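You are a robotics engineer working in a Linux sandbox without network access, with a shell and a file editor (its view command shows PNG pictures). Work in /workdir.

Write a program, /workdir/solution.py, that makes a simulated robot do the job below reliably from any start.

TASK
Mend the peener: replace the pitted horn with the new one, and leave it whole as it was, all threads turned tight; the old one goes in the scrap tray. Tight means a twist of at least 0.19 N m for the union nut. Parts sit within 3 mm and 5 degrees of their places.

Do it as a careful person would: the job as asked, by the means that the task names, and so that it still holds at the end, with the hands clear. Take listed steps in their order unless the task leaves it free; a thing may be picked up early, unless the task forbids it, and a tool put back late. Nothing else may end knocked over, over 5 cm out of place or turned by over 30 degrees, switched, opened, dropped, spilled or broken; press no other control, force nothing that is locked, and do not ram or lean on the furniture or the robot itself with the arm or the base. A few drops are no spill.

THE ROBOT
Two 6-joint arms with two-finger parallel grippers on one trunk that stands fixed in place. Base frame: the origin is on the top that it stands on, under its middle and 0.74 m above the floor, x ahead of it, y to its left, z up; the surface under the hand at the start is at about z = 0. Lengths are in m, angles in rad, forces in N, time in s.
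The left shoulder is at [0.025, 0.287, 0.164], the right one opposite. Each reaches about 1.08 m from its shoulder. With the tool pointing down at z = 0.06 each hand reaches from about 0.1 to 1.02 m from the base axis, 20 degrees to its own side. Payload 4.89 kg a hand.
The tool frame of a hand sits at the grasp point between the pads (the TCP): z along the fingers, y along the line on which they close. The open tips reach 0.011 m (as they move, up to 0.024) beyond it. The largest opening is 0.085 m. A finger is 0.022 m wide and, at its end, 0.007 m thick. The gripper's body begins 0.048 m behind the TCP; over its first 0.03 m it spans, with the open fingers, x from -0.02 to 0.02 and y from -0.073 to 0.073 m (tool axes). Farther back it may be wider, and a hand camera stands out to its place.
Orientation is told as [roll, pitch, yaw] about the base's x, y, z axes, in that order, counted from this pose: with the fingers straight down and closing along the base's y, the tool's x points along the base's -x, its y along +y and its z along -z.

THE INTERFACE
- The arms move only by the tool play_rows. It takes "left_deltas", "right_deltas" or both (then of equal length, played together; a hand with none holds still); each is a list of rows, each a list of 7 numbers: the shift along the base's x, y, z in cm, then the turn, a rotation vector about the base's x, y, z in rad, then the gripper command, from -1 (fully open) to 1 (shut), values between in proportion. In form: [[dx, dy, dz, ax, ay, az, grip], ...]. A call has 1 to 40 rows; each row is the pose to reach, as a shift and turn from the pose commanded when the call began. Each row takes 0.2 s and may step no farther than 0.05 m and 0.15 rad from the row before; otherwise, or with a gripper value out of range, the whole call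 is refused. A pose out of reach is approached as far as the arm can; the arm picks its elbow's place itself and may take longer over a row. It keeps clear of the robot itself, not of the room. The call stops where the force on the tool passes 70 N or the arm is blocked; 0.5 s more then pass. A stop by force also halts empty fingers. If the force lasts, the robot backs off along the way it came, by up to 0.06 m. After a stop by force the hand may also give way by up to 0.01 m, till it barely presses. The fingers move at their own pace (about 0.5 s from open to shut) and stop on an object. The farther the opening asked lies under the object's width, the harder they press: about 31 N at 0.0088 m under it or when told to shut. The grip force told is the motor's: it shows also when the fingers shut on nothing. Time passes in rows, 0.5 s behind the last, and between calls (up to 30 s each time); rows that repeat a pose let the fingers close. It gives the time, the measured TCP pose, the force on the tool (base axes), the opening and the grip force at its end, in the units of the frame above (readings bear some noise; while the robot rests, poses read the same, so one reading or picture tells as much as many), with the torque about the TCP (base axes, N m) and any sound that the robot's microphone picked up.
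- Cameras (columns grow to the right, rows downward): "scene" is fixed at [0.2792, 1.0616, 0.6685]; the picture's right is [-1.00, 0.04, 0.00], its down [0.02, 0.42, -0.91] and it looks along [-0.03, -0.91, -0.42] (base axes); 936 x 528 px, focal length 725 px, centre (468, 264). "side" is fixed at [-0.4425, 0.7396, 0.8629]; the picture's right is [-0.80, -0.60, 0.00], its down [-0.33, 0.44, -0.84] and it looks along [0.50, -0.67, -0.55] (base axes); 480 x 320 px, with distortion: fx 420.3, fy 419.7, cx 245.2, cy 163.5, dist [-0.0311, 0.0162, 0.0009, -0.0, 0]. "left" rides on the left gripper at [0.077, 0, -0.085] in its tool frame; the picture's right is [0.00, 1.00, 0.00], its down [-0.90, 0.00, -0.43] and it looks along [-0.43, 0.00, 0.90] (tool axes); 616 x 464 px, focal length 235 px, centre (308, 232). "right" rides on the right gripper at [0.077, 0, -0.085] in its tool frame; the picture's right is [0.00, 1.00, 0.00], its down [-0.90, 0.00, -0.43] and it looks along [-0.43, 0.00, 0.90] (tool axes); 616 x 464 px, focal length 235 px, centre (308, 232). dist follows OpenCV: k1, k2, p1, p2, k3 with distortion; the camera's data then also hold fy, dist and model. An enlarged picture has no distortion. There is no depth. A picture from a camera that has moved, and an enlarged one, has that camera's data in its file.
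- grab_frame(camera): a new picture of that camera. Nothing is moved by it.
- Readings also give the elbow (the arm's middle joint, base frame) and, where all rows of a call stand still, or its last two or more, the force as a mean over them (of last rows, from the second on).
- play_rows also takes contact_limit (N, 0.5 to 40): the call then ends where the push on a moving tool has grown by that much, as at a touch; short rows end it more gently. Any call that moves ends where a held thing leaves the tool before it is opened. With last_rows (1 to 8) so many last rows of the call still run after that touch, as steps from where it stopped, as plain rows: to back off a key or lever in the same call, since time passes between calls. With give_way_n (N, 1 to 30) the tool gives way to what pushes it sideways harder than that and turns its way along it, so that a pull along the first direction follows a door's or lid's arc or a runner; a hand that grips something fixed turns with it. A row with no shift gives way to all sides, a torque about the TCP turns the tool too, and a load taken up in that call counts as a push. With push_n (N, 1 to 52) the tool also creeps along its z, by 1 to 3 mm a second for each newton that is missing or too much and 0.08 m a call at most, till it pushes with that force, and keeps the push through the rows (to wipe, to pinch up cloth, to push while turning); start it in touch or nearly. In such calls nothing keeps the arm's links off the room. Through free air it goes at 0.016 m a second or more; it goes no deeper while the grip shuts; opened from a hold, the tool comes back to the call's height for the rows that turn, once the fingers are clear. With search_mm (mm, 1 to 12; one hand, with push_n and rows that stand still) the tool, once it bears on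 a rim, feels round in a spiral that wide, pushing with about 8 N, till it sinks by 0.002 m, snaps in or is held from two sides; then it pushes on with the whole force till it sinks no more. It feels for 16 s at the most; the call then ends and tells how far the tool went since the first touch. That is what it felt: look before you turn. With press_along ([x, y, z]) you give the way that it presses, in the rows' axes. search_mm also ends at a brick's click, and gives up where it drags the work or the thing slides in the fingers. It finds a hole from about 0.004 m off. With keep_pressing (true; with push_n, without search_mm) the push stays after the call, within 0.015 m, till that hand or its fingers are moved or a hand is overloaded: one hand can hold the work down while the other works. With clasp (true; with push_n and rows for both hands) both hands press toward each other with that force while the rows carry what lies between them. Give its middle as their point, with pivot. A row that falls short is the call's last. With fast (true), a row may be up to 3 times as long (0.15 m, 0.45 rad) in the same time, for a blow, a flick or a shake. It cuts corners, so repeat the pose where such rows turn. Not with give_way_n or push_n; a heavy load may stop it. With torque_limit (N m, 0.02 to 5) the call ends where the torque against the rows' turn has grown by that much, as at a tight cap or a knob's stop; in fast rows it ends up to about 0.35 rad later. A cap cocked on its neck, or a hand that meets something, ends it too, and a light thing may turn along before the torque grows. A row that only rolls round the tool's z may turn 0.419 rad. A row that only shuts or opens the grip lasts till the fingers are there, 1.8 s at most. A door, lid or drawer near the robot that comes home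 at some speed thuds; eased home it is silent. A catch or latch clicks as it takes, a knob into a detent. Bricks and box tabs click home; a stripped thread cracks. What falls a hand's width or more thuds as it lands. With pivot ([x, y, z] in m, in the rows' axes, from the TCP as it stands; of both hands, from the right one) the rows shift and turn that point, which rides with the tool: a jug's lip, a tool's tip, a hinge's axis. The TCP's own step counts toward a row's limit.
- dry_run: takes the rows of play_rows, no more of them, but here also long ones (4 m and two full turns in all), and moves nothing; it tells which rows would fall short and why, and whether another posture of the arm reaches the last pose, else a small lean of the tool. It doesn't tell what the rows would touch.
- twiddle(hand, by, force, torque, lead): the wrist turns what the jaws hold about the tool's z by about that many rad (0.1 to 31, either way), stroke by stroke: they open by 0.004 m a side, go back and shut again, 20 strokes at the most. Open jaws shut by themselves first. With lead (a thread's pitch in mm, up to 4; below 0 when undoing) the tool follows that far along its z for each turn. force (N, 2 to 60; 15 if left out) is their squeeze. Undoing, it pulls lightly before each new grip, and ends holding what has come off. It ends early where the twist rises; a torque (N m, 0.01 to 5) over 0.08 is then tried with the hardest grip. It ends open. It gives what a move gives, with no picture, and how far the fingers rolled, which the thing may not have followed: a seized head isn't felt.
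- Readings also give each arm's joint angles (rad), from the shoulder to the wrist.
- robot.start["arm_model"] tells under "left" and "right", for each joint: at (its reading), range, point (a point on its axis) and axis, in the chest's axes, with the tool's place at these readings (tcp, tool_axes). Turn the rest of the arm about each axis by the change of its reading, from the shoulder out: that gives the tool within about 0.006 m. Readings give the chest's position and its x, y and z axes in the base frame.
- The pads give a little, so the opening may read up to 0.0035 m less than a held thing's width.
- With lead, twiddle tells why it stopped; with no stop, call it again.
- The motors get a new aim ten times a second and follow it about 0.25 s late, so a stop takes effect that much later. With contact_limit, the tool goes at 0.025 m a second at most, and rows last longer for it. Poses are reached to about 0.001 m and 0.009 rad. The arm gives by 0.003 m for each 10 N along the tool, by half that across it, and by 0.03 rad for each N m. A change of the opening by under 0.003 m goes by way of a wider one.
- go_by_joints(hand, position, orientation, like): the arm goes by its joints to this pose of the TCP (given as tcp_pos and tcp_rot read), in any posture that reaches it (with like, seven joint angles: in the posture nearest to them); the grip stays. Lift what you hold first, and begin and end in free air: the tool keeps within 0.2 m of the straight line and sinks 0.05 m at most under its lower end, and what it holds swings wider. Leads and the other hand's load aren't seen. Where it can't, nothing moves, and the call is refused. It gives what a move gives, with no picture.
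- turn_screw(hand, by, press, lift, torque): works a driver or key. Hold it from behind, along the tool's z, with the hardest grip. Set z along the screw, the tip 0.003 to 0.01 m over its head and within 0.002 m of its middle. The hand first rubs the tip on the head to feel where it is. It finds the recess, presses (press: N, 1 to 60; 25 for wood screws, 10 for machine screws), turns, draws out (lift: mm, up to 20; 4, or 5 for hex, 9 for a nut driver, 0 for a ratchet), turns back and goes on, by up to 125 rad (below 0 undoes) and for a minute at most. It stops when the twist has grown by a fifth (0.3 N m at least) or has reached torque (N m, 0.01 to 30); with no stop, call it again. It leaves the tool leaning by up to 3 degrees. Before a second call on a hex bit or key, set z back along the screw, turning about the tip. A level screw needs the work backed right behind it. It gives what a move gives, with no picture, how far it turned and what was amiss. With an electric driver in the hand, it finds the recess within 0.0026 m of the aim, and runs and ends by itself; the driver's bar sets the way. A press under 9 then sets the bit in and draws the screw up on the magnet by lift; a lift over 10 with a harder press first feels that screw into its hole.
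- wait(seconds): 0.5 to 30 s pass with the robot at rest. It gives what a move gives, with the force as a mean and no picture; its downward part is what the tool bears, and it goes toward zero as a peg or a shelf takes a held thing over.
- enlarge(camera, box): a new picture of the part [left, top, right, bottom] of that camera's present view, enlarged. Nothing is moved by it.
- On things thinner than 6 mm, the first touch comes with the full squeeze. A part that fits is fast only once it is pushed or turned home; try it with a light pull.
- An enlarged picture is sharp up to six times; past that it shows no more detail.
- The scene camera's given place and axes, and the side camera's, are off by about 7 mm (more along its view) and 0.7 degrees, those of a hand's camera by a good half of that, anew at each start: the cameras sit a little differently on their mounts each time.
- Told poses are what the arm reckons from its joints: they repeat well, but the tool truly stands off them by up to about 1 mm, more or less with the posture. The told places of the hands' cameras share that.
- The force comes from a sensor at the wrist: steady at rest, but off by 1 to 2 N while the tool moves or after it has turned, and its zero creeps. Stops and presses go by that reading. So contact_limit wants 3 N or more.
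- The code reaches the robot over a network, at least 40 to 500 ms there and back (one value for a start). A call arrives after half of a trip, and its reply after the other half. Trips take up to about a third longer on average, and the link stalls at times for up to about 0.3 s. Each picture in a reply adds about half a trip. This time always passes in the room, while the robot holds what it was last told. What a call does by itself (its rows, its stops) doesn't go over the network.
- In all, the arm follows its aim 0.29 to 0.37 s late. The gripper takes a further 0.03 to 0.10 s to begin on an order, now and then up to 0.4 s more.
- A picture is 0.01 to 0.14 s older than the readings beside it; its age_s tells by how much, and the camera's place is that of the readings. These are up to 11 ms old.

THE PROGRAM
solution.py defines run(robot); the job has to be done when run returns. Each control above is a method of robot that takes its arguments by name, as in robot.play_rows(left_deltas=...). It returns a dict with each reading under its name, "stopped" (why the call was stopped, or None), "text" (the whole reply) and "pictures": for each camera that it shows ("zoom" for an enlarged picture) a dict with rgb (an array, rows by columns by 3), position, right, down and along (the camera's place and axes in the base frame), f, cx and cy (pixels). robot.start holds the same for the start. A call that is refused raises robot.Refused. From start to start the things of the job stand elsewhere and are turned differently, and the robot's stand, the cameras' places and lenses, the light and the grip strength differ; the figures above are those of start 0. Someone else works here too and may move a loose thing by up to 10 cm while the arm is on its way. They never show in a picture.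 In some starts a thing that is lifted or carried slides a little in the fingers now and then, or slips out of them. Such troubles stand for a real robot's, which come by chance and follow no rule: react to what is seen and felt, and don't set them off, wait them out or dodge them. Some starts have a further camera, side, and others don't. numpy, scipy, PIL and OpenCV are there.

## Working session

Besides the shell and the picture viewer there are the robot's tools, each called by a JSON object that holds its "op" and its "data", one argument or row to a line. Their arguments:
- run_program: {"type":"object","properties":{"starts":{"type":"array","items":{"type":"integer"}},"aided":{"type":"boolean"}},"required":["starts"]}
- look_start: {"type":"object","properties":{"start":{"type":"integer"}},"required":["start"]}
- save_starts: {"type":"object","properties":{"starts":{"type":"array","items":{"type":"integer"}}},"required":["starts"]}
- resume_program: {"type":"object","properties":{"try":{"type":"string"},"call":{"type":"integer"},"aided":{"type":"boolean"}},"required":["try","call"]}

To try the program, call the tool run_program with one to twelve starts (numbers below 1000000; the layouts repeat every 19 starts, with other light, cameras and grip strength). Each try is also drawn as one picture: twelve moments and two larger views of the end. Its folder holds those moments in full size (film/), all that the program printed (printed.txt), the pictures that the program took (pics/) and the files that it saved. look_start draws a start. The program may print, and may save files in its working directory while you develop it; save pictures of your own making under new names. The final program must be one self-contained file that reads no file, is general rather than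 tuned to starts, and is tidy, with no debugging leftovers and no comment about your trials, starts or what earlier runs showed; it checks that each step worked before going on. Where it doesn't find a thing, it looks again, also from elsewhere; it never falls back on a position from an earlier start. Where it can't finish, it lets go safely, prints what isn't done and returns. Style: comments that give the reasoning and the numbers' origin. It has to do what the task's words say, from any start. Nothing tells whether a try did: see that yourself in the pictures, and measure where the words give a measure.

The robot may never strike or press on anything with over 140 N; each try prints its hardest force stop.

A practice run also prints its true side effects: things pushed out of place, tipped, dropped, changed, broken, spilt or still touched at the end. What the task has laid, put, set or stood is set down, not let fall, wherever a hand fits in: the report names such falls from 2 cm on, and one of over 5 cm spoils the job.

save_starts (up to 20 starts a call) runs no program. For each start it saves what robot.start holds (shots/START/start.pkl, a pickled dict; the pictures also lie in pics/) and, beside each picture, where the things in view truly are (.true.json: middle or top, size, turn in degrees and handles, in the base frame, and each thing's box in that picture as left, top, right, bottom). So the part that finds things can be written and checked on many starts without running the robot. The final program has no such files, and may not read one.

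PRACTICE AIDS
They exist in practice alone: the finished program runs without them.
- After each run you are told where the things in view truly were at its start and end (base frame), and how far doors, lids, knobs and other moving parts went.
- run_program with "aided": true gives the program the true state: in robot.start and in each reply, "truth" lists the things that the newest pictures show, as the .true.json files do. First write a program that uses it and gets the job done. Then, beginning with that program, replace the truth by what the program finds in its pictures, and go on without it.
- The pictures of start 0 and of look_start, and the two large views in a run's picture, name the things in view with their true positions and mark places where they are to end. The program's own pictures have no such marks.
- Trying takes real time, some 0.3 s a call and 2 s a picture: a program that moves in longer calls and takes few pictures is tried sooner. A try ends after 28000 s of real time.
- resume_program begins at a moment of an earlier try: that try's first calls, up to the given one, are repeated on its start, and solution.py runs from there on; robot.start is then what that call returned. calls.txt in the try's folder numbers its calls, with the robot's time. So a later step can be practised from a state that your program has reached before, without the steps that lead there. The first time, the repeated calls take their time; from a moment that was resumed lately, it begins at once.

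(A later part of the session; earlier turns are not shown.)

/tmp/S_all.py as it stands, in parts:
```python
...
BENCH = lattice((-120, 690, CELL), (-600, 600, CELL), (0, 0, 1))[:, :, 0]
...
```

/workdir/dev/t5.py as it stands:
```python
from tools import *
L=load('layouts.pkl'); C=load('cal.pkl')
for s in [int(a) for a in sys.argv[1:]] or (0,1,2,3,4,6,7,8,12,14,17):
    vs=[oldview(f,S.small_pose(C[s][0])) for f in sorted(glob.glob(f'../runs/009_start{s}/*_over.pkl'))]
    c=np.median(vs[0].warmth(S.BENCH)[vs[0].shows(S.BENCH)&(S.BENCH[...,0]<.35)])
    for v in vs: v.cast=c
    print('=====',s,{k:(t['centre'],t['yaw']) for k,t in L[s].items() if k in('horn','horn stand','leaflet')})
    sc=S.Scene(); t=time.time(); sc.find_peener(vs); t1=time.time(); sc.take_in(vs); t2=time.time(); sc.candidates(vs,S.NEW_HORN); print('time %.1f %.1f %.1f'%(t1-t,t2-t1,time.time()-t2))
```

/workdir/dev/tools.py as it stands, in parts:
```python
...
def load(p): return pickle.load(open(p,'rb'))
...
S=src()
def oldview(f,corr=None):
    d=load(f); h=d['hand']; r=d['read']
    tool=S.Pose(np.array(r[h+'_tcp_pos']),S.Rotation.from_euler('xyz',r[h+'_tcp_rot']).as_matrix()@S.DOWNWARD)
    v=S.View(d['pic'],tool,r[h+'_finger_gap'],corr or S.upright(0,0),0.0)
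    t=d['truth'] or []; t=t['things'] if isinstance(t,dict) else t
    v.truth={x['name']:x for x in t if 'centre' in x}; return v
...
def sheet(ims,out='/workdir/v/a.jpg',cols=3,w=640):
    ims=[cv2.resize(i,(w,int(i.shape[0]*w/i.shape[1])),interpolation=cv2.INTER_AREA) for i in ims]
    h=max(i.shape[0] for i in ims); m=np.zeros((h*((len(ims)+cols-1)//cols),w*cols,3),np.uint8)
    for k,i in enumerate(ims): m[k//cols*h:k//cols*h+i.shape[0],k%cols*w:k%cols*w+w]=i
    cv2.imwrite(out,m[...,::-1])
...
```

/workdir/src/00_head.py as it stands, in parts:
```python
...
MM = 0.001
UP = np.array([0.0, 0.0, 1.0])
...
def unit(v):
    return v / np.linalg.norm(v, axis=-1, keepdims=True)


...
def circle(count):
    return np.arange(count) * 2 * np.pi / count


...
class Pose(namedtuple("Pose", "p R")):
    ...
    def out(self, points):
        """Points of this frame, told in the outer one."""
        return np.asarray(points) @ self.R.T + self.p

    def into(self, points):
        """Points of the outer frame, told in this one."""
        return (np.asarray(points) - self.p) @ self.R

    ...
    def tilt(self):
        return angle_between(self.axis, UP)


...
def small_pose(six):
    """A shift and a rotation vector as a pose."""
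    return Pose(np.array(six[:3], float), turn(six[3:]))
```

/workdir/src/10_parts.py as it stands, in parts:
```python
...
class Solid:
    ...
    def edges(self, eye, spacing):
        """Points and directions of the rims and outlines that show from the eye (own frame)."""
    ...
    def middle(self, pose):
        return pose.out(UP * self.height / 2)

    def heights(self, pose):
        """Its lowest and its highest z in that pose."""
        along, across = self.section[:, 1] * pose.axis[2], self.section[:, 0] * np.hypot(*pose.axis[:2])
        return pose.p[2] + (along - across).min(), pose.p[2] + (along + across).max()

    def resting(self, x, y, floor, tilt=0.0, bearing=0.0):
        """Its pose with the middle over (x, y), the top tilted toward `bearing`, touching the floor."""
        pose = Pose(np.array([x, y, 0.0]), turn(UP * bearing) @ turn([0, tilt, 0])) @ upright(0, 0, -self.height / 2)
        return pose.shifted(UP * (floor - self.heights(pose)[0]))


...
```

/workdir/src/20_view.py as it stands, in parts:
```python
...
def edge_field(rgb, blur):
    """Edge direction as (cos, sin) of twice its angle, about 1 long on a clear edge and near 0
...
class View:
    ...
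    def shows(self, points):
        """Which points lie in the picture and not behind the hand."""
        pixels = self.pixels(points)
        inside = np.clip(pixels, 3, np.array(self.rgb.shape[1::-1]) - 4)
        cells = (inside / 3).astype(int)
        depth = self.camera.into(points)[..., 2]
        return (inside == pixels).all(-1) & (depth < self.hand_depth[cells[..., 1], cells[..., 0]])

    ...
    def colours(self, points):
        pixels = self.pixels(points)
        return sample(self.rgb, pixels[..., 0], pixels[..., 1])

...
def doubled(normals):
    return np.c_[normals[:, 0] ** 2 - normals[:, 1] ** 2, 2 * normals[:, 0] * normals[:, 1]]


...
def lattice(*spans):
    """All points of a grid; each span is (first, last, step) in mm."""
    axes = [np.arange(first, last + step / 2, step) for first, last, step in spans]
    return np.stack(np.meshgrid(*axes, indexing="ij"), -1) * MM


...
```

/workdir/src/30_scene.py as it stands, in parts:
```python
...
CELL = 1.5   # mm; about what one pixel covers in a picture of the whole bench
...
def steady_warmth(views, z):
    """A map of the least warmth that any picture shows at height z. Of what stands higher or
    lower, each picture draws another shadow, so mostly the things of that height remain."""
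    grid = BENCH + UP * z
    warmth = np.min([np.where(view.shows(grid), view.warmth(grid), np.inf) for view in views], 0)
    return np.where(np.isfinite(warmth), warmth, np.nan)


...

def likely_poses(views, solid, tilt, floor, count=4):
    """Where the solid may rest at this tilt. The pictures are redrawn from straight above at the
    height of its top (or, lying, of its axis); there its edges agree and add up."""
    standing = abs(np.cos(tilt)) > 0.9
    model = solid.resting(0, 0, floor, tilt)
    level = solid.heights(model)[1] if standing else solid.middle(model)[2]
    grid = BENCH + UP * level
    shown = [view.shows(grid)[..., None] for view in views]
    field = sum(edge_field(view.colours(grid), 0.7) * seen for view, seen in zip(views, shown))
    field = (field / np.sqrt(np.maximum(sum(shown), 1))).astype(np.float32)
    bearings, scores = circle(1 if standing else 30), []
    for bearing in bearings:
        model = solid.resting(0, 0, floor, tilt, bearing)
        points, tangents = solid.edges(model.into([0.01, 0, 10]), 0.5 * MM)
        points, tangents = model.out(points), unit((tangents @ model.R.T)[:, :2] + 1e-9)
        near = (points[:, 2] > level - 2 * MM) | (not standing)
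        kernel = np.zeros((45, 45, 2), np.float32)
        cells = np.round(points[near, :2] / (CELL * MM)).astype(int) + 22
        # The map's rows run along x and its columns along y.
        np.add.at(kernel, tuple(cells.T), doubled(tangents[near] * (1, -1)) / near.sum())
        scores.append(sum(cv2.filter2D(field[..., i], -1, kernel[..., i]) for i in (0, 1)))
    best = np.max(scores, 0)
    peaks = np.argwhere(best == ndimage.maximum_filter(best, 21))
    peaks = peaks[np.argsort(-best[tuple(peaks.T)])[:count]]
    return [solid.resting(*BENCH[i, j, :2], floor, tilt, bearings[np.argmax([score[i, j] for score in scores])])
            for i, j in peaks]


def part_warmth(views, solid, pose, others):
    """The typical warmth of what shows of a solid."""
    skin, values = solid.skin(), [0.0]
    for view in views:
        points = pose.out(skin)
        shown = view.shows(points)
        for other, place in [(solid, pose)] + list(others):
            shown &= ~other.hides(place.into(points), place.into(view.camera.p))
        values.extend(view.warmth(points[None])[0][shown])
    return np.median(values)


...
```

```bash
cd /workdir && cat dev/t3.py dev/e1.py dev/x.py; ls runs runs/009_start1 runs/010*; python3 -c "
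import pickle
L=pickle.load(open('dev/layouts.pkl','rb'))
for s in L:
    print(s,{k:(t['centre'],t.get('yaw')) for k,t in L[s].items()})
" | cut -c1-700
```

```text
from tools import *
L=load('layouts.pkl'); C={}
solids=[S.BODY,S.CHAMBER.solid,S.NUT.solid]; zs=[0,0.1,0.072]
for s in (0,1,2,3,4,5,6,7,8,12,14,17,15):
    vs=[oldview(f) for f in sorted(glob.glob(f'../runs/009_start{s}/*_calz.pkl') if s!=15 else glob.glob('../runs/003_start15/l*_topz.pkl'))]
    P=L[s]['union nut']['centre']
    def model(x):
        c=S.small_pose(x[2:])
        return [S.upright(P[0]+x[0],P[1]+x[1],z) for z in zs],[v.told@c for v in vs]
    t=time.time()
    x=S.fit_edges(vs,solids,model,[.005,.005,.004,.004,.004,.01,.01,.01],[5,4,3,2,1,.6,.4,.3])
    Ps,Cs=model(x)
    for v,c in zip(vs,Cs): v.camera=c
    it=list(zip(solids,Ps))
    print(s,x*1000,'%.1fs'%(time.time()-t),np.array([[S.agreement([v],so,p,[o for o in it if o[0] is not so]) for v in vs] for so,p in it]).ravel())
    C[s]=(x[2:],Ps[0].p)
pickle.dump(C,open('cal.pkl','wb'))
def run(robot):
    import pickle
    log=open('log.txt','w')
    def P(*a): print(*a,file=log,flush=True)
    np.set_printoptions(precision=4,suppress=True,linewidth=200)
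    L,R=Arm(robot,'left'),Arm(robot,'right')
    def show(a,tag):
        k=a.linkage(a.pose.p,a.pose.axis)
        P(tag,a.reply['time_s'],a.pose.p,a.reading('tcp_rot'),'q',a.reading('joint angles'),'roll',a.roll(a.pose),'elbow',a.reading('elbow'),k.elbow,a.reading('ft_force'))
    def tr(tag,f):
        try: f()
        except Exception as e: P(tag,'EXC',repr(e))
    def park(a):
        p=a.base+np.array([-0.134,-np.sign(a.base[1])*0.26,0]); p[2]=0.68
        s=a.pose; up=Pose(s.p+unit((a.base-s.p)*(1,1,0))*0.08+UP*0.1,s.R)
        path=a.arc(up,a.rolled(p,-UP,0))
        r=robot.dry_run(**a.deltas(a.rows(path))); P('DRY',r)
        a.follow(path); show(a,'park')
    tr('park',lambda:park(R))
    s=L.pose; up=Pose(np.array([s.p[0]-0.03,s.p[1],0.38]),s.R)
    tr('over',lambda:L.follow(L.arc(up,pointing_down(0.25,0.04,0.36,0)))); show(L,'over')
    robot.grab_frame(camera='scene'); robot.grab_frame(camera='side')
    a=L.rolled(L.pose.p,-UP,-2.8); tr('r1',lambda:L.follow(L.arc(L.pose,a))); show(L,'r1')
    b=L.rolled(L.pose.p,unit(np.array([0.5,-0.5,-0.7])),2.0)
    path=L.arc(L.pose,b); P('DRY',robot.dry_run(**L.deltas(L.rows(path))))
    tr('r2',lambda:L.follow(path)); show(L,'r2')
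    robot.grab_frame(camera='scene'); robot.grab_frame(camera='side')
    tr('r3',lambda:L.follow(L.arc(L.pose,pointing_down(0.25,0.04,0.36,0)))); show(L,'r3')
    for g in ((0.096,-0.204,0.03,0),(0.195,-0.27,0.03,0),(0.141,0.228,0.06,0),(0.141,0.228,0.06,1.5),(0.16,0.28,0.06,0),(0.03,0,0.06,0),(0.083,-0.033,0.06,-3)):
        e=pointing_down(*g); path=L.arc(L.pose,e.shifted(UP*0.2))+[e]
        tr('dry',lambda:P(g,L.leeway([e],hand_shape(0.085),[]),robot.dry_run(**L.deltas(L.rows(path)))))
import numpy as np, pickle, time
from scipy.spatial.transform import Rotation as Ro
np.set_printoptions(precision=4,suppress=True,linewidth=160)
R0=np.diag([-1.,1,-1])
def ori(yaw=0,pitch=0,roll=0):
    return Ro.from_euler('xyz',[roll,pitch,yaw]).as_matrix()@R0
class X:
    def __init__(s,robot,h):
        s.r=robot; s.h=h; s.last=robot.start; s.sync(); s.g=1-2*s.last[h+'_finger_gap']/0.085 if s.last[h+'_grasp_force']<2 else 1
        s.g=max(-1,s.g); s.n=0; s.log=[]
    def meas(s):
        return np.array(s.last[s.h+'_tcp_pos']),Ro.from_euler('xyz',s.last[s.h+'_tcp_rot']).as_matrix()@R0
    def sync(s): s.p,s.R=s.meas()
    def note(s,r,tag,full=False):
        if s.h+'_tcp_pos' in r: s.last=r
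        h=s.h
        extra=[l for l in r['text'].split('\n') if not l.startswith(('left_','right_','chest','time_s','left joints','right joints','stopped'))]
        print(tag,'t',r.get('time_s'),'p',r.get(h+'_tcp_pos'),'r',r.get(h+'_tcp_rot'),'F',r.get(h+'_ft_force'),'T',r.get(h+'_wrist_torque'),'gap',r.get(h+'_finger_gap'),'gf',r.get(h+'_grasp_force'),'stop',r['stopped'],extra)
        if full: print(r['text'], list(r))
        return r
    def play(s,rows,tag='rows',**k):
        return s.note(s.r.play_rows(**{s.h+'_deltas':[[float(x) for x in r] for r in rows]},**k),tag)
    def go(s,p=None,R=None,gap=None,step=0.04,astep=0.14,hold=0,tag='go',dyaw=None,**k):
        p=s.p if p is None else np.array(p,float); R=s.R if R is None else R
        if gap is not None: s.g=float(np.clip(1-2*gap/0.085,-1,1))
        d=p-s.p; w=Ro.from_matrix(R@s.R.T).as_rotvec()
        if dyaw is not None: w=np.array([0,0,dyaw]); R=Ro.from_rotvec(w).as_matrix()@s.R
        n=int(max(1,np.ceil(np.linalg.norm(d)/step),np.ceil(np.linalg.norm(w)/astep)))
        n=min(n,40-hold)
        rows=[[*(d*100*i/n),*(w*i/n),s.g] for i in list(range(1,n+1))+[n]*hold]
        r=s.play(rows,tag,**k)
        if r['stopped'] or k.get('push_n') or k.get('give_way_n'): s.sync()
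        else: s.p,s.R=p,R
        return r
    def keep(s,r,cam,tag):
        s.log.append(dict(tag=tag,hand=s.h,pic=r['pictures'][cam],truth=r.get('truth'),read={k:v for k,v in s.last.items() if k not in('pictures','text','truth')}))
        pickle.dump(s.log[-1],open(f'{s.h[0]}{s.n:02d}_{tag}.pkl','wb')); s.n+=1
    def snap(s,tag,cam=None):
        cam=cam or s.h
        r=s.r.grab_frame(camera=cam); s.keep(r,cam,tag); s.pic=r['pictures'][cam]; return r
    def zoom(s,tag,P,size,cam=None):
        cam=cam or s.h
        r=s.snap(tag,cam); c=s.pic; d=np.array(P)-c['position']; z=d@c['along']
        u=c['cx']+c['f']*(d@c['right'])/z; v=c['cy']+c['f']*(d@c['down'])/z; h=c['f']*size/z/2
        H,W=c['rgb'].shape[:2]
        r=s.r.enlarge(camera=cam,box=[int(max(0,u-h)),int(max(0,v-h)),int(min(W,u+h)),int(min(H,v+h))]); s.keep(r,'zoom',tag+'z'); return r
    def truth(s,r,show=True):
        T={}
        t=r.get('truth') or []
        for x in (t['things'] if isinstance(t,dict) else t):
            if 'centre' in x: T[x['name']]=x
        if show:
            print('   truth',' | '.join(f"{k} {x['centre'][:2]} z{x['foot_top_z']} y{x['yaw']} t{x['tilt']}" + (str(x['size']) if 'sleeve' in k else '') for k,x in T.items() if k not in('leaflet','grease tub','sleeve carton','scrap tray','horn stand')))
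        return T
runs:
002_start17
003_start15
004_start15
005_start15
006_start15
007_start15
008_start15
009_start0
009_start1
009_start12
009_start14
009_start17
009_start2
009_start3
009_start4
009_start5
009_start6
009_start7
009_start8
010_start4

runs/009_start1:
calls.txt
film
film.png
l00_over.pkl
l01_over.pkl
l02_over.pkl
l03_cal.pkl
l04_calz.pkl
l05_cal.pkl
l06_calz.pkl
l07_cal.pkl
l08_calz.pkl
l09_cal.pkl
l10_calz.pkl
l11_horn.pkl
l12_hornz.pkl
l13_horn.pkl
l14_hornz.pkl
l15_horn.pkl
l16_hornz.pkl
l17_down.pkl
l18_grip.pkl
l19_held.pkl
l20_heldz.pkl
l21_held.pkl
l22_heldz.pkl
pics
printed.txt
solution.py

runs/010_start4:
calls.txt
film
film.png
log.txt
pics
printed.txt
solution.py
0 {'horn': ([0.083, -0.033, 0.028], -90.0), 'shot chamber': ([0.175, 0.0, 0.121], -90.0), 'union nut': ([0.175, 0.0, 0.092], -90.0), 'leaflet': ([0.452, 0.005, 0.133], -89.0), 'grease tub': ([0.545, -0.61, 0.045], -105.0), 'scrap tray': ([0.245, -0.22, 0.014], -90.0), 'pitted horn': ([0.175, 0.0, 0.093], -90.0), 'horn stand': ([0.235, 0.2, 0.015], -90.0)}
1 {'horn': ([0.096, -0.204, 0.011], 177.0), 'shot chamber': ([0.125, -0.05, 0.121], -90.0), 'union nut': ([0.125, -0.05, 0.092], -90.0), 'leaflet': ([0.429, -0.06, 0.133], -83.0), 'grease tub': ([0.495, -0.66, 0.045], -105.0), 'horn stand': ([0.185, 0.15, 0.015], -90.0), 'pitted horn': ([0.125, -0.05, 0.093], -90.0), 'scrap tray': ([0.195, -0.27, 0.014], -90.0)}
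2 {'horn': ([0.264, 0.177, 0.011], 61.0), 'shot chamber': ([0.225, 0.05, 0.121], -90.0), 'union nut': ([0.225, 0.05, 0.092], -90.0), 'leaflet': ([0.505, -0.042, 0.133], -87.0), 'sleeve carton': ([0.59, 0.63, 0.03], -83.0), 'scrap tray': ([0.295, -0.17, 0.014], -90.0), 'pitted horn': ([0.225, 0.05, 0.093], -90.0), 'horn stand': ([0.183, 0.267, 0.015], -125.0)}
3 {'horn': ([0.338, -0.025, 0.028], 19.0), 'shot chamber': ([0.275, 0.05, 0.121], -90.0), 'union nut': ([0.275, 0.05, 0.092], -90.0), 'leaflet': ([0.536, -0.048, 0.133], -83.0), 'horn stand': ([0.335, 0.25, 0.015], -90.0), 'scrap tray': ([0.345, -0.17, 0.014], -90.0), 'pitted horn': ([0.275, 0.05, 0.093], -90.0), 'grease tub': ([0.645, -0.56, 0.045], -105.0)}
4 {'horn': ([0.293, 0.273, 0.028], 102.0), 'shot chamber': ([0.175, 0.15, 0.121], -90.0), 'union nut': ([0.175, 0.15, 0.092], -90.0), 'leaflet': ([0.442, 0.117, 0.133], -86.0), 'sleeve carton': ([0.54, 0.73, 0.03], -83.0), 'pitted horn': ([0.175, 0.15, 0.093], -90.0), 'scrap tray': ([0.245, -0.07, 0.014], -90.0), 'horn stand': ([0.235, 0.35, 0.015], -90.0)}
5 {'horn': ([0.141, 0.228, 0.028], 103.0), 'shot chamber': ([0.175, 0.1, 0.121], -90.0), 'union nut': ([0.175, 0.1, 0.092], -90.0), 'leaflet': ([0.462, 0.021, 0.133], -101.0), 'sleeve carton': ([0.54, 0.68, 0.03], -83.0), 'scrap tray': ([0.245, -0.12, 0.014], -90.0), 'horn stand': ([0.235, 0.3, 0.015], -90.0), 'pitted horn': ([0.175, 0.1, 0.093], -90.0)}
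6 {'horn': ([0.353, 0.129, 0.028], 45.0), 'shot chamber': ([0.225, 0.05, 0.121], -90.0), 'union nut': ([0.225, 0.05, 0.092], -90.0), 'leaflet': ([0.51, 0.112, 0.133], -82.0), 'horn stand': ([0.285, 0.25, 0.015], -90.0), 'scrap tray': ([0.295, -0.17, 0.014], -90.0), 'pitted horn': ([0.225, 0.05, 0.093], -90.0), 'grease tub': ([0.595, -0.56, 0.045], -105.0)}
7 {'horn': ([0.197, 0.283, 0.012], 53.0), 'shot chamber': ([0.325, 0.05, 0.121], -90.0), 'union nut': ([0.325, 0.05, 0.092], -90.0), 'leaflet': ([0.615, 0.059, 0.133], -87.0), 'scrap tray': ([0.395, -0.17, 0.014], -90.0), 'horn stand': ([0.317, 0.295, 0.015], -79.0), 'pitted horn': ([0.325, 0.05, 0.093], -90.0)}
8 {'horn': ([0.277, 0.19, 0.011], 98.0), 'shot chamber': ([0.225, -0.05, 0.121], -90.0), 'union nut': ([0.225, -0.05, 0.092], -90.0), 'leaflet': ([0.485, 0.004, 0.133], -88.0), 'scrap tray': ([0.295, -0.27, 0.014], -90.0), 'grease tub': ([0.595, -0.66, 0.045], -105.0), 'pitted horn': ([0.225, -0.05, 0.093], -90.0), 'horn stand': ([0.191, 0.177, 0.015], -81.0), 'sleeve carton': ([0.59, 0.53, 0.03], -83.0)}
9 {'horn': ([0.235, -0.005, 0.028], 30.0), 'shot chamber': ([0.325, 0.0, 0.121], -90.0), 'union nut': ([0.325, 0.0, 0.092], -90.0), 'horn stand': ([0.385, 0.2, 0.015], -90.0), 'leaflet': ([0.604, -0.115, 0.133], -88.0), 'grease tub': ([0.695, -0.61, 0.045], -105.0), 'scrap tray': ([0.395, -0.22, 0.014], -90.0)}
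10 {'horn': ([0.36, 0.222, 0.028], -132.0), 'shot chamber': ([0.275, 0.1, 0.121], -90.0), 'union nut': ([0.275, 0.1, 0.092], -90.0), 'leaflet': ([0.544, 0.082, 0.133], -99.0), 'scrap tray': ([0.345, -0.12, 0.014], -90.0), 'horn stand': ([0.335, 0.3, 0.015], -90.0)}
11 {'horn': ([0.179, 0.066, 0.04], 170.0), 'shot chamber': ([0.125, 0.05, 0.121], -90.0), 'union nut': ([0.125, 0.05, 0.092], -90.0), 'pitted horn': ([0.125, 0.05, 0.093], -90.0), 'leaflet': ([0.405, -0.078, 0.133], -99.0), 'scrap tray': ([np.float64(0.195), np.float64(-0.16999999999999998), 0.014], -90), 'horn stand': ([np.float64(0.185), np.float64(0.25), 0.014], -90)}
12 {'horn': ([0.267, -0.091, 0.04], 99.0), 'shot chamber': ([0.275, -0.05, 0.121], -90.0), 'union nut': ([0.275, -0.05, 0.092], -90.0), 'pitted horn': ([0.275, -0.05, 0.093], -90.0), 'leaflet': ([0.551, 0.039, 0.133], -99.0), 'grease tub': ([0.645, -0.66, 0.045], -105.0), 'horn stand': ([0.335, 0.15, 0.015], -90.0), 'scrap tray': ([0.345, -0.27, 0.014], -90.0)}
13 {'horn': ([0.115, 0.133, 0.028], -161.0), 'shot chamber': ([0.175, 0.0, 0.121], -90.0), 'union nut': ([0.175, 0.0, 0.092], -90.0), 'leaflet': ([0.46, 0.001, 0.133], -83.0), 'scrap tray': ([np.float64(0.245), np.float64(-0.22), 0.014], -90), 'horn stand': ([np.float64(0.235), np.float64(0.2), 0.014], -90)}
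14 {'horn': ([0.323, 0.269, 0.042], -137.0), 'shot chamber': ([0.325, 0.05, 0.121], -90.0), 'union nut': ([0.325, 0.05, 0.092], -90.0), 'pitted horn': ([0.325, 0.05, 0.093], -90.0), 'leaflet': ([0.604, -0.009, 0.133], -86.0), 'scrap tray': ([0.395, -0.17, 0.014], -90.0), 'horn stand': ([0.306, 0.231, 0.015], -74.0)}
15 {'horn': ([0.223, 0.124, 0.028], -79.0), 'shot chamber': ([0.275, 0.0, 0.121], -90.0), 'union nut': ([0.275, 0.0, 0.092], -90.0), 'horn stand': ([0.335, 0.2, 0.015], -90.0), 'leaflet': ([0.536, -0.063, 0.133], -93.0), 'grease tub': ([0.645, -0.61, 0.045], -105.0), 'sleeve carton': ([0.64, 0.58, 0.03], -83.0), 'scrap tray': ([np.float64(0.34500000000000003), np.float64(-0.22), 0.014], -90)}
16 {'horn': ([0.321, 0.127, 0.028], -96.0), 'shot chamber': ([0.275, 0.0, 0.121], -90.0), 'union nut': ([0.275, 0.0, 0.092], -90.0), 'leaflet': ([0.557, 0.111, 0.133], -103.0), 'scrap tray': ([0.345, -0.22, 0.014], -90.0), 'horn stand': ([0.261, 0.18, 0.015], -78.0)}
17 {'horn': ([0.325, -0.117, 0.011], 7.0), 'shot chamber': ([0.325, 0.0, 0.121], -90.0), 'union nut': ([0.325, 0.0, 0.092], -90.0), 'leaflet': ([0.609, -0.009, 0.133], -95.0), 'horn stand': ([0.385, 0.2, 0.015], -90.0), 'scrap tray': ([0.395, -0.22, 0.014], -90.0), 'pitted horn': ([0.325, 0.0, 0.093], -90.0), 'grease tub': ([0.695, -0.61, 0.045], -105.0)}
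18 {'horn': ([0.132, 0.122, 0.028], 39.0), 'shot chamber': ([0.125, 0.05, 0.121], -90.0), 'union nut': ([0.125, 0.05, 0.092], -90.0), 'leaflet': ([0.376, -0.057, 0.133], -91.0), 'horn stand': ([0.185, 0.25, 0.015], -90.0), 'sleeve carton': ([0.49, 0.63, 0.03], -83.0), 'scrap tray': ([np.float64(0.195), np.float64(-0.16999999999999998), 0.014], -90)}
```

```bash
cd /workdir/dev && cat > t6.py <<'E'
from tools import *
L=load('layouts.pkl'); C=load('cal.pkl')
ims=[]
for s in (1,2,7,8,17):
    vs=[oldview(f,S.small_pose(C[s][0])) for f in sorted(glob.glob(f'../runs/009_start{s}/*_over.pkl'))]
    c=np.array(L[s]['horn']['centre'])
    g=S.lattice((-70,70,1.5),(-70,70,1.5),(0,0,1))[:,:,0]+c
    f=0
    for v in vs:
        im=v.colours(g)*v.shows(g)[...,None]
        ims.append(cv2.resize(im,None,fx=4,fy=4,interpolation=cv2.INTER_CUBIC))
        G=S.BENCH+S.UP*c[2]
        e=S.edge_field(v.colours(G),0.7)*v.shows(G)[...,None]
        i,j=np.round((c[:2]-S.BENCH[0,0,:2])/.0015).astype(int)
        f=f+e[i-47:i+47,j-47:j+47]
    m=np.uint8(np.clip(np.linalg.norm(f,axis=-1)*110,0,255))
    ims.append(cv2.resize(np.dstack([m]*3),None,fx=4,fy=4))
sheet(ims,cols=4,w=300)
E
python3 t6.py
```

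```text
(no output)
```

View /workdir/v/a.jpg

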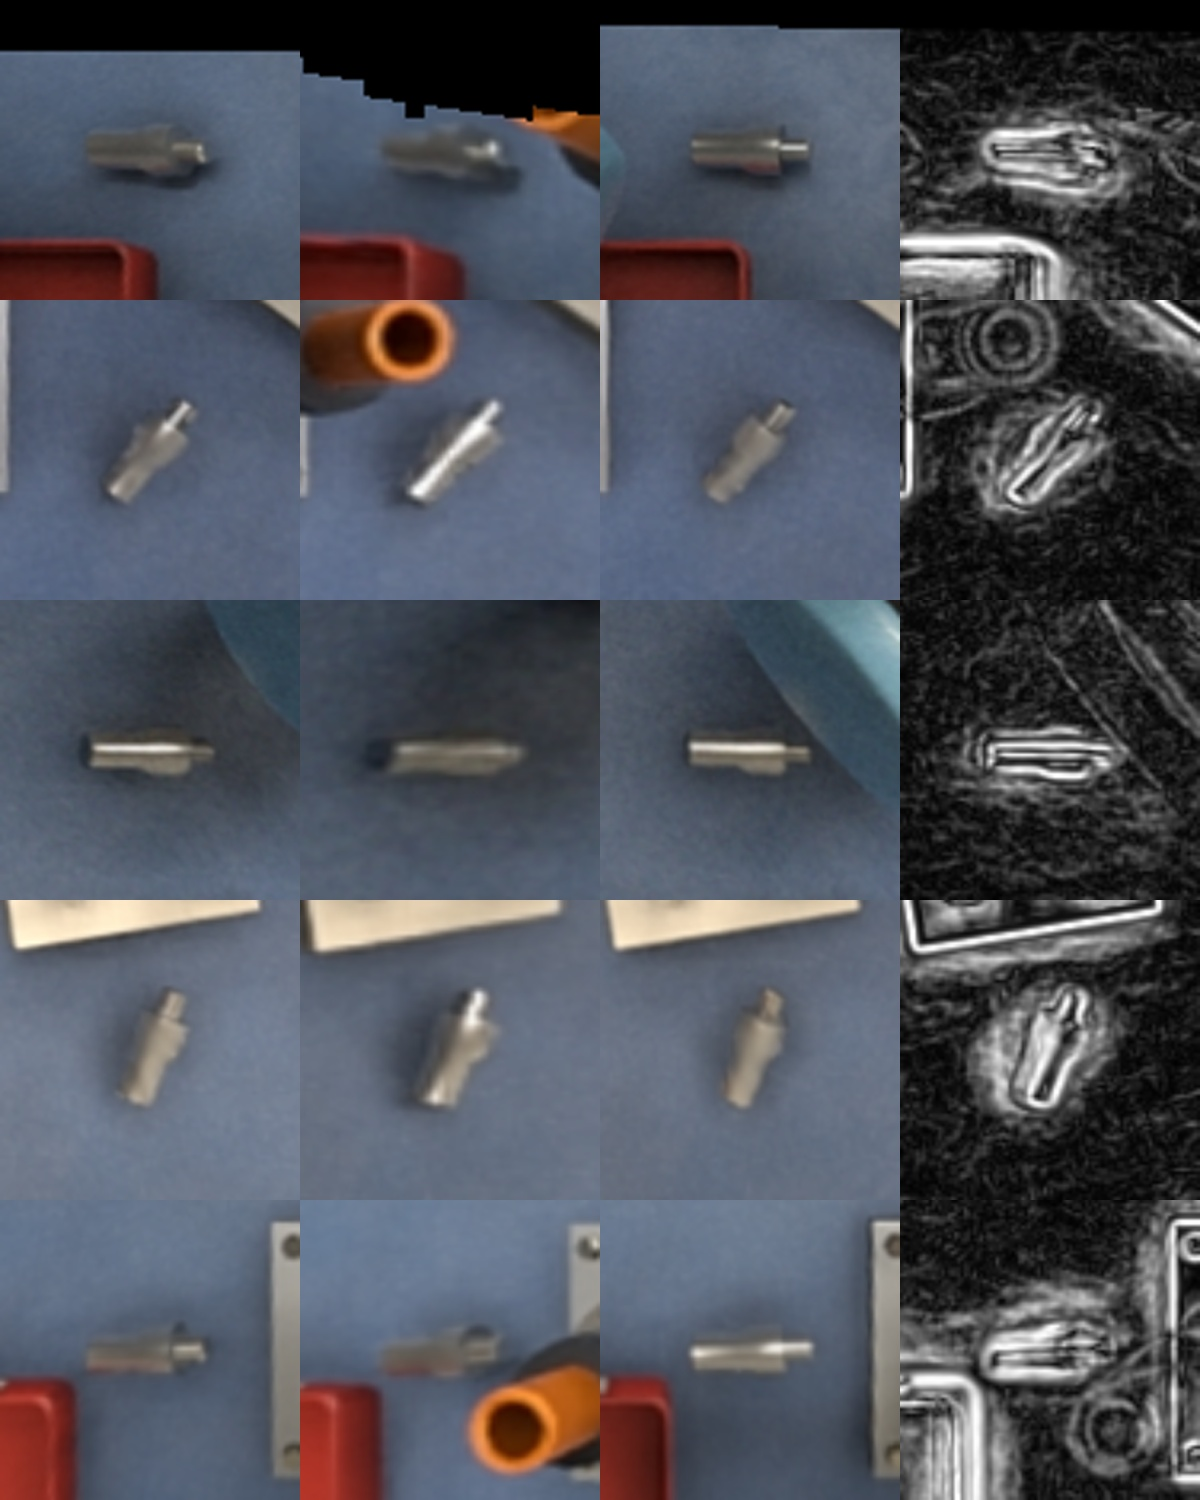

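```bash
cd /workdir && python3 - <<'E'
import re
s=open('src/30_scene.py').read()
old=s[s.index('def likely_poses'):s.index('def part_warmth')]
new='''def likely_poses(views, solid, tilt, floor, count=4):
    """Where the solid may rest at this tilt. The pictures are redrawn from straight above at the
    height of its top (or, lying, of its axis); there its edges agree and add up. Many things have
    straight edges, so a lying one must also be a patch of its size that isn't the bench's blue."""
    standing = abs(np.cos(tilt)) > 0.9
    model = solid.resting(0, 0, floor, tilt)
    level = solid.heights(model)[1] if standing else solid.middle(model)[2]
    grid = BENCH + UP * level
    shown = [view.shows(grid)[..., None] for view in views]
    field = sum(edge_field(view.colours(grid), 0.7) * seen for view, seen in zip(views, shown))
    field = np.dstack([field / np.sqrt(np.maximum(sum(shown), 1)), steady_warmth(views, level) > 0.14])
    bearings, scores = circle(1 if standing else 30), []
    for bearing in bearings:
        model = solid.resting(0, 0, floor, tilt, bearing)
        points, tangents = solid.edges(model.into([0.01, 0, 10]), 0.5 * MM)
        points, tangents = model.out(points), unit((tangents @ model.R.T)[:, :2] + 1e-9)
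        near = (points[:, 2] > level - 2 * MM) | (not standing)
        kernel = np.zeros((55, 55, 3))
        cells = np.round(points[near, :2] / (CELL * MM)).astype(np.int32) + 27
        # The map's rows run along x and its columns along y.
        np.add.at(kernel[..., :2], tuple(cells.T), doubled(tangents[near] * (1, -1)) / near.sum())
        if not standing:
            patch = cv2.fillConvexPoly(np.zeros((55, 55)), cv2.convexHull(cells[:, ::-1]), 1)
            rim = ndimage.grey_dilation(patch, 11) - patch
            kernel[..., 2] = patch / patch.sum() - rim / rim.sum()
        scores.append(sum(cv2.filter2D(np.float32(field[..., i]), -1, kernel[..., i]) for i in range(3)))
    best = np.max(scores, 0)
    peaks = np.argwhere(best == ndimage.maximum_filter(best, 21))
    peaks = peaks[np.argsort(-best[tuple(peaks.T)])[:count]]
    return [solid.resting(*BENCH[i, j, :2], floor, tilt, bearings[np.argmax([score[i, j] for score in scores])])
            for i, j in peaks]


'''
open('src/30_scene.py','w').write(s.replace(old,new))
E
cd dev && python3 t5.py 1 2 7 8 17 0 12
```

```text
===== 1 {'horn': ([0.096, -0.204, 0.011], 177.0), 'leaflet': ([0.429, -0.06, 0.133], -83.0), 'horn stand': ([0.185, 0.15, 0.015], -90.0)}
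peener [ 0.1245 -0.0495  0.1   ] 0.5492077932686592
things ('tray', (array([ 0.1965, -0.267 ]), 0)) ('leaflet', (array([ 0.336 , -0.0765]), 8)) ('stand', (array([0.186 , 0.1515]), 0)) ('plate', (array([ 0.1245, -0.045 ]), 0))
  candidate new horn 0.2 mid [0.189  0.1039 0.0198] foot 0.0224 tilt 95.5 bearing -179
  candidate new horn 0.2 mid [ 0.0947 -0.2042  0.0089] foot 0.0115 tilt 95.5 bearing -87
  candidate new horn 0.19 mid [ 0.0999 -0.2006  0.0229] foot 0.0255 tilt 95.5 bearing -91
  candidate new horn 0.17 mid [0.1931 0.1811 0.0429] foot 0.0704 tilt 180.0 bearing 0
  candidate new horn 0.17 mid [ 0.5073 -0.3212  0.0406] foot 0.0681 tilt 180.0 bearing -0
time 0.6 3.5 6.9
===== 2 {'horn': ([0.264, 0.177, 0.011], 61.0), 'leaflet': ([0.505, -0.042, 0.133], -87.0), 'horn stand': ([0.183, 0.267, 0.015], -125.0)}
peener [0.225 0.051 0.1  ] 0.5342359303888421
things ('tray', (array([ 0.294, -0.171]), 0)) ('leaflet', (array([ 0.411 , -0.0525]), 4)) ('stand', (array([0.183 , 0.2655]), -36)) ('plate', (array([0.222 , 0.0465]), 0))
  candidate new horn 0.22 mid [0.2629 0.1761 0.0099] foot 0.0125 tilt 95.5 bearing -38
  candidate new horn 0.19 mid [-0.1173  0.0275  0.0234] foot 0.0260 tilt 95.5 bearing -3
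  candidate new horn 0.18 mid [0.1572 0.2243 0.0203] foot 0.0229 tilt 95.5 bearing -38
  candidate new horn 0.16 mid [0.2649 0.0931 0.0271] foot 0.0546 tilt 180.0 bearing -0
  candidate new horn 0.15 mid [0.2626 0.0907 0.0408] foot 0.0683 tilt 180.0 bearing -0
time 0.6 3.1 7.0
===== 7 {'horn': ([0.197, 0.283, 0.012], 53.0), 'leaflet': ([0.615, 0.059, 0.133], -87.0), 'horn stand': ([0.317, 0.295, 0.015], -79.0)}
peener [0.324 0.048 0.1  ] 0.4948407151108164
things ('tray', (array([ 0.393 , -0.1725]), 0)) ('leaflet', (array([0.5205, 0.051 ]), 4)) ('stand', (array([0.3165, 0.291 ]), 9)) ('plate', (array([0.321 , 0.0435]), 0))
  candidate new horn 0.26 mid [0.1968 0.2826 0.0092] foot 0.0118 tilt 95.5 bearing -94
  candidate new horn 0.2 mid [0.3252 0.2443 0.0187] foot 0.0214 tilt 95.5 bearing 8
  candidate new horn 0.18 mid [ 0.663  -0.5145  0.0279] foot 0.0004 tilt 0.0 bearing 0
  candidate new horn 0.18 mid [ 0.6433 -0.4919  0.041 ] foot 0.0135 tilt 0.0 bearing 0
  candidate new horn 0.18 mid [0.3502 0.0972 0.0212] foot 0.0238 tilt 95.5 bearing 180
time 0.6 3.3 7.2
===== 8 {'horn': ([0.277, 0.19, 0.011], 98.0), 'leaflet': ([0.485, 0.004, 0.133], -88.0), 'horn stand': ([0.191, 0.177, 0.015], -81.0)}
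peener [ 0.2235 -0.0495  0.1   ] 0.5582370553808896
things ('tray', (array([ 0.2925, -0.2685]), 0)) ('leaflet', (array([0.3885, 0.0045]), 2)) ('stand', (array([0.189, 0.177]), 9)) ('plate', (array([ 0.2205, -0.051 ]), 0))
  candidate new horn 0.22 mid [0.2733 0.1908 0.0129] foot 0.0155 tilt 95.5 bearing -21
  candidate new horn 0.18 mid [ 0.5536 -0.5825  0.0405] foot 0.0130 tilt 0.0 bearing 0
  candidate new horn 0.17 mid [0.3833 0.1487 0.0419] foot 0.0144 tilt 0.0 bearing 0
  candidate new horn 0.16 mid [ 0.2644 -0.0839  0.0268] foot 0.0543 tilt 180.0 bearing -0
  candidate new horn 0.14 mid [0.2589 0.02   0.0371] foot 0.0646 tilt 180.0 bearing 0
time 0.6 3.2 7.1
===== 17 {'horn': ([0.325, -0.117, 0.011], 7.0), 'leaflet': ([0.609, -0.009, 0.133], -95.0), 'horn stand': ([0.385, 0.2, 0.015], -90.0)}
peener [0.3255 0.     0.1   ] 0.4807509678846727
things ('tray', (array([ 0.3945, -0.219 ]), 0)) ('leaflet', (array([ 0.516, -0.003]), -4)) ('stand', (array([0.3825, 0.1995]), 0)) ('plate', (array([ 0.321 , -0.0015]), 0))
  candidate new horn 0.23 mid [ 0.3259 -0.118   0.0084] foot 0.0110 tilt 95.5 bearing -84
  candidate new horn 0.19 mid [ 0.3476 -0.0472  0.0241] foot 0.0267 tilt 95.5 bearing -178
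  candidate new horn 0.18 mid [ 0.3258 -0.1164  0.022 ] foot 0.0247 tilt 95.5 bearing -83
  candidate new horn 0.16 mid [ 0.3542 -0.0593  0.0253] foot -0.0022 tilt 0.0 bearing 0
  candidate new horn 0.14 mid [0.3744 0.1523 0.0225] foot 0.0252 tilt 95.5 bearing -1
time 0.5 3.3 7.5
===== 0 {'horn': ([0.083, -0.033, 0.028], -90.0), 'leaflet': ([0.452, 0.005, 0.133], -89.0), 'horn stand': ([0.235, 0.2, 0.015], -90.0)}
peener [0.174 0.    0.1  ] 0.48301783190510544
things ('tray', (array([ 0.2445, -0.219 ]), 0)) ('leaflet', (array([0.357, 0.   ]), 2)) ('stand', (array([0.234, 0.201]), 0)) ('plate', (array([ 0.171, -0.003]), 0))
  candidate new horn 0.49 mid [ 0.0818 -0.0334  0.0264] foot -0.0011 tilt 0.0 bearing 0
  candidate new horn 0.2 mid [0.2353 0.1525 0.0184] foot 0.0211 tilt 95.5 bearing -2
  candidate new horn 0.16 mid [ 0.1423 -0.0465  0.0247] foot 0.0274 tilt 95.5 bearing -9
  candidate new horn 0.15 mid [0.2141 0.0212 0.0423] foot 0.0698 tilt 180.0 bearing -0
  candidate new horn 0.15 mid [0.2357 0.2248 0.043 ] foot 0.0705 tilt 180.0 bearing -0
time 0.5 3.1 6.9
===== 12 {'horn': ([0.267, -0.091, 0.04], 99.0), 'leaflet': ([0.551, 0.039, 0.133], -99.0), 'horn stand': ([0.335, 0.15, 0.015], -90.0)}
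peener [ 0.276  -0.0495  0.1   ] 0.4252517394741477
things ('tray', (array([ 0.3465, -0.267 ]), 0)) ('leaflet', (array([0.459, 0.054]), -8)) ('stand', (array([0.333 , 0.1515]), 0)) ('plate', (array([ 0.273 , -0.0465]), 0))
  candidate new horn 0.39 mid [ 0.2683 -0.0916  0.0391] foot 0.0116 tilt 0.0 bearing 0
  candidate new horn 0.19 mid [ 0.6087 -0.5869  0.0404] foot 0.0129 tilt 0.0 bearing 0
  candidate new horn 0.15 mid [0.326  0.1812 0.0436] foot 0.0711 tilt 180.0 bearing 0
  candidate new horn 0.15 mid [ 0.5806 -0.5838  0.0402] foot 0.0677 tilt 180.0 bearing 0
  candidate new horn 0.14 mid [0.3318 0.1055 0.0243] foot 0.0270 tilt 95.5 bearing -1
time 0.5 3.2 7.0
```

```bash
cd /workdir && python3 - <<'E'
import pickle,glob
f=sorted(glob.glob('shots/*/start.pkl'))[0]
d=pickle.load(open(f,'rb'))
m=d['arm_model']['left']; print(m.keys()); print(m['range']); print(m['at']); print(d['arm_model']['right']['range'])
E
grep -h -E "tight|torque|stroke|undo" runs/00[45678]_start15/printed.txt | cut -c1-260 | head -50; tail -15 runs/008_start15/printed.txt | cut -c1-400
```

```text
dict_keys(['at', 'range', 'point', 'axis', 'slides', 'tcp', 'tool_axes'])
[[-2.96706, 2.96706], [-1.65806, 1.95477], [0.0, 0.0], [0.03491, 2.86234], [-1.15192, 4.76475], [-2.96706, 2.96706], [-3.05433, 3.05433]]
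[0.25656, 0.19216, 0.0, 1.46782, 1.65981, 1.57027, 0.25709]
[[-2.96706, 2.96706], [-1.65806, 1.95477], [0.0, 0.0], [0.03491, 2.86234], [-1.15192, 4.76475], [-2.96706, 2.96706], [-3.05433, 3.05433]]
tw t 152.3 p [0.2748, 0.0, 0.1143] r [-0.002, -0.014, 1.745] F [2.4, -1.2, -3.9] T [0.07, 0.35, -0.08] gap 0.0706 gf 0.1 stop None ['fingers rolled: -12.566', 'strokes: 5'] []
tw t 220.8 p [0.2747, 0.0003, 0.1183] r [-0.002, -0.021, 1.745] F [2.6, -1.5, -3.9] T [0.11, 0.38, -0.06] gap 0.0706 gf 0.0 stop None ['fingers rolled: -12.566', 'strokes: 5'] []
tw t 278.8 p [0.2749, 0.0, 0.1207] r [0.011, 0.014, -0.925] F [-1.5, 1.0, 2.0] T [-0.12, -0.25, -0.01] gap 0.0698 gf 0.0 stop it turns too hard, or the strokes slip, at about 0.95 N m ['fingers rolled: -3.176', 'strokes: 6', 'stopped: it turns too hard, or the
turn t 420.6 p [0.2733, -0.0005, 0.0997] r [-0.004, 0.003, 0.691] F [-1.1, 0.9, 1.9] T [0.09, -0.19, -0.28] gap 0.046 gf 40.9 stop stopped in row 9 (left hand): the torque grew by the amount asked; the commanded pose is now the measured one []
open t 380.2 p [0.2753, 0.0005, 0.1052] r [-0.005, 0.003, 3.083] F [-5.8, 3.3, 9.0] T [-0.25, -0.88, 0.1] gap 0.0601 gf 0.1 stop None []
go t 383.4 p [0.2751, -0.0004, 0.1038] r [0.001, 0.004, 1.595] F [-0.2, 0.3, 0.6] T [-0.04, 0.0, 0.03] gap 0.0601 gf 0.1 stop None []
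grip t 385.2 p [0.2746, -0.0005, 0.1039] r [0.002, 0.003, 1.594] F [-3.5, -1.3, 0.4] T [-0.01, -0.01, 0.03] gap 0.0468 gf 41.2 stop None []
turn t 395.0 p [0.2758, 0.0003, 0.103] r [-0.001, 0.005, 3.081] F [-4.9, 8.3, 12.1] T [-0.3, -0.81, 0.14] gap 0.0468 gf 41.7 stop None []
   truth horn [0.275, 0.0] z[0.065, 0.12] y-78.0 t0 | guide sleeve [0.276, 0.0] z[0.078, 0.1] y-90.0 t0[0.034, 0.034, 0.022] | shot chamber [0.276, 0.0] z[0.1, 0.142] y-90.0 t0 | union nut [0.275, 0.0] z[0.073, 0.113] y-47.0 t0 | pitted horn [0.348, -0.214] z[-0.002, 0.033] y179.0 t96
open t 396.9 p [0.2758, 0.0004, 0.1029] r [-0.001, 0.005, 3.079] F [-5.4, 3.2, 8.9] T [-0.25, -0.85, 0.08] gap 0.0605 gf 0.0 stop None []
go t 400.1 p [0.2752, -0.0008, 0.1018] r [0.0, 0.003, 1.6] F [-0.2, 0.0, 0.3] T [-0.01, -0.07, 0.0] gap 0.0605 gf 0.1 stop None []
grip t 401.9 p [0.2746, -0.0011, 0.102] r [0.002, 0.003, 1.599] F [0.4, 0.0, 0.8] T [-0.03, 0.05, 0.0] gap 0.0468 gf 42.0 stop None []
turn t 411.4 p [0.276, 0.0004, 0.1007] r [-0.002, 0.007, 3.082] F [-2.8, 9.1, 11.1] T [-0.2, -1.05, 0.09] gap 0.0468 gf 41.2 stop None []
   truth horn [0.275, 0.0] z[0.065, 0.12] y-78.0 t0 | guide sleeve [0.276, 0.0] z[0.078, 0.1] y-90.0 t0[0.034, 0.034, 0.022] | shot chamber [0.276, 0.0] z[0.1, 0.142] y-90.0 t0 | union nut [0.275, 0.0] z[0.072, 0.112] y38.0 t0 | pitted horn [0.348, -0.214] z[-0.002, 0.033] y179.0 t96
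open t 413.2 p [0.2761, 0.0005, 0.1006] r [-0.002, 0.007, 3.08] F [-5.6, 2.9, 9.0] T [-0.18, -0.85, 0.07] gap 0.0605 gf 0.0 stop None []
go t 416.4 p [0.2743, -0.0012, 0.0998] r [-0.005, 0.005, 1.599] F [0.0, 0.0, -0.1] T [-0.01, 0.02, 0.02] gap 0.0605 gf 0.0 stop None []
grip t 418.2 p [0.2744, -0.0012, 0.1001] r [-0.005, 0.005, 1.599] F [-0.1, 0.1, -0.2] T [-0.02, 0.04, 0.0] gap 0.0464 gf 41.4 stop None []
turn t 420.6 p [0.2733, -0.0005, 0.0997] r [-0.004, 0.003, 0.691] F [-1.1, 0.9, 1.9] T [0.09, -0.19, -0.28] gap 0.046 gf 40.9 stop stopped in row 9 (left hand): the torque grew by the amount asked; the commanded pose is now the measured one []
   truth horn [0.275, 0.0] z[0.065, 0.12] y-78.0 t0 | guide sleeve [0.276, 0.0] z[0.078, 0.1] y-90.0 t0[0.034, 0.034, 0.022] | shot chamber [0.276, 0.0] z[0.1, 0.142] y-90.0 t0 | union nut [0.275, 0.0] z[0.072, 0.111] y-16.0 t0 | pitted horn [0.348, -0.214] z[-0.002, 0.033] y179.0 t96
```

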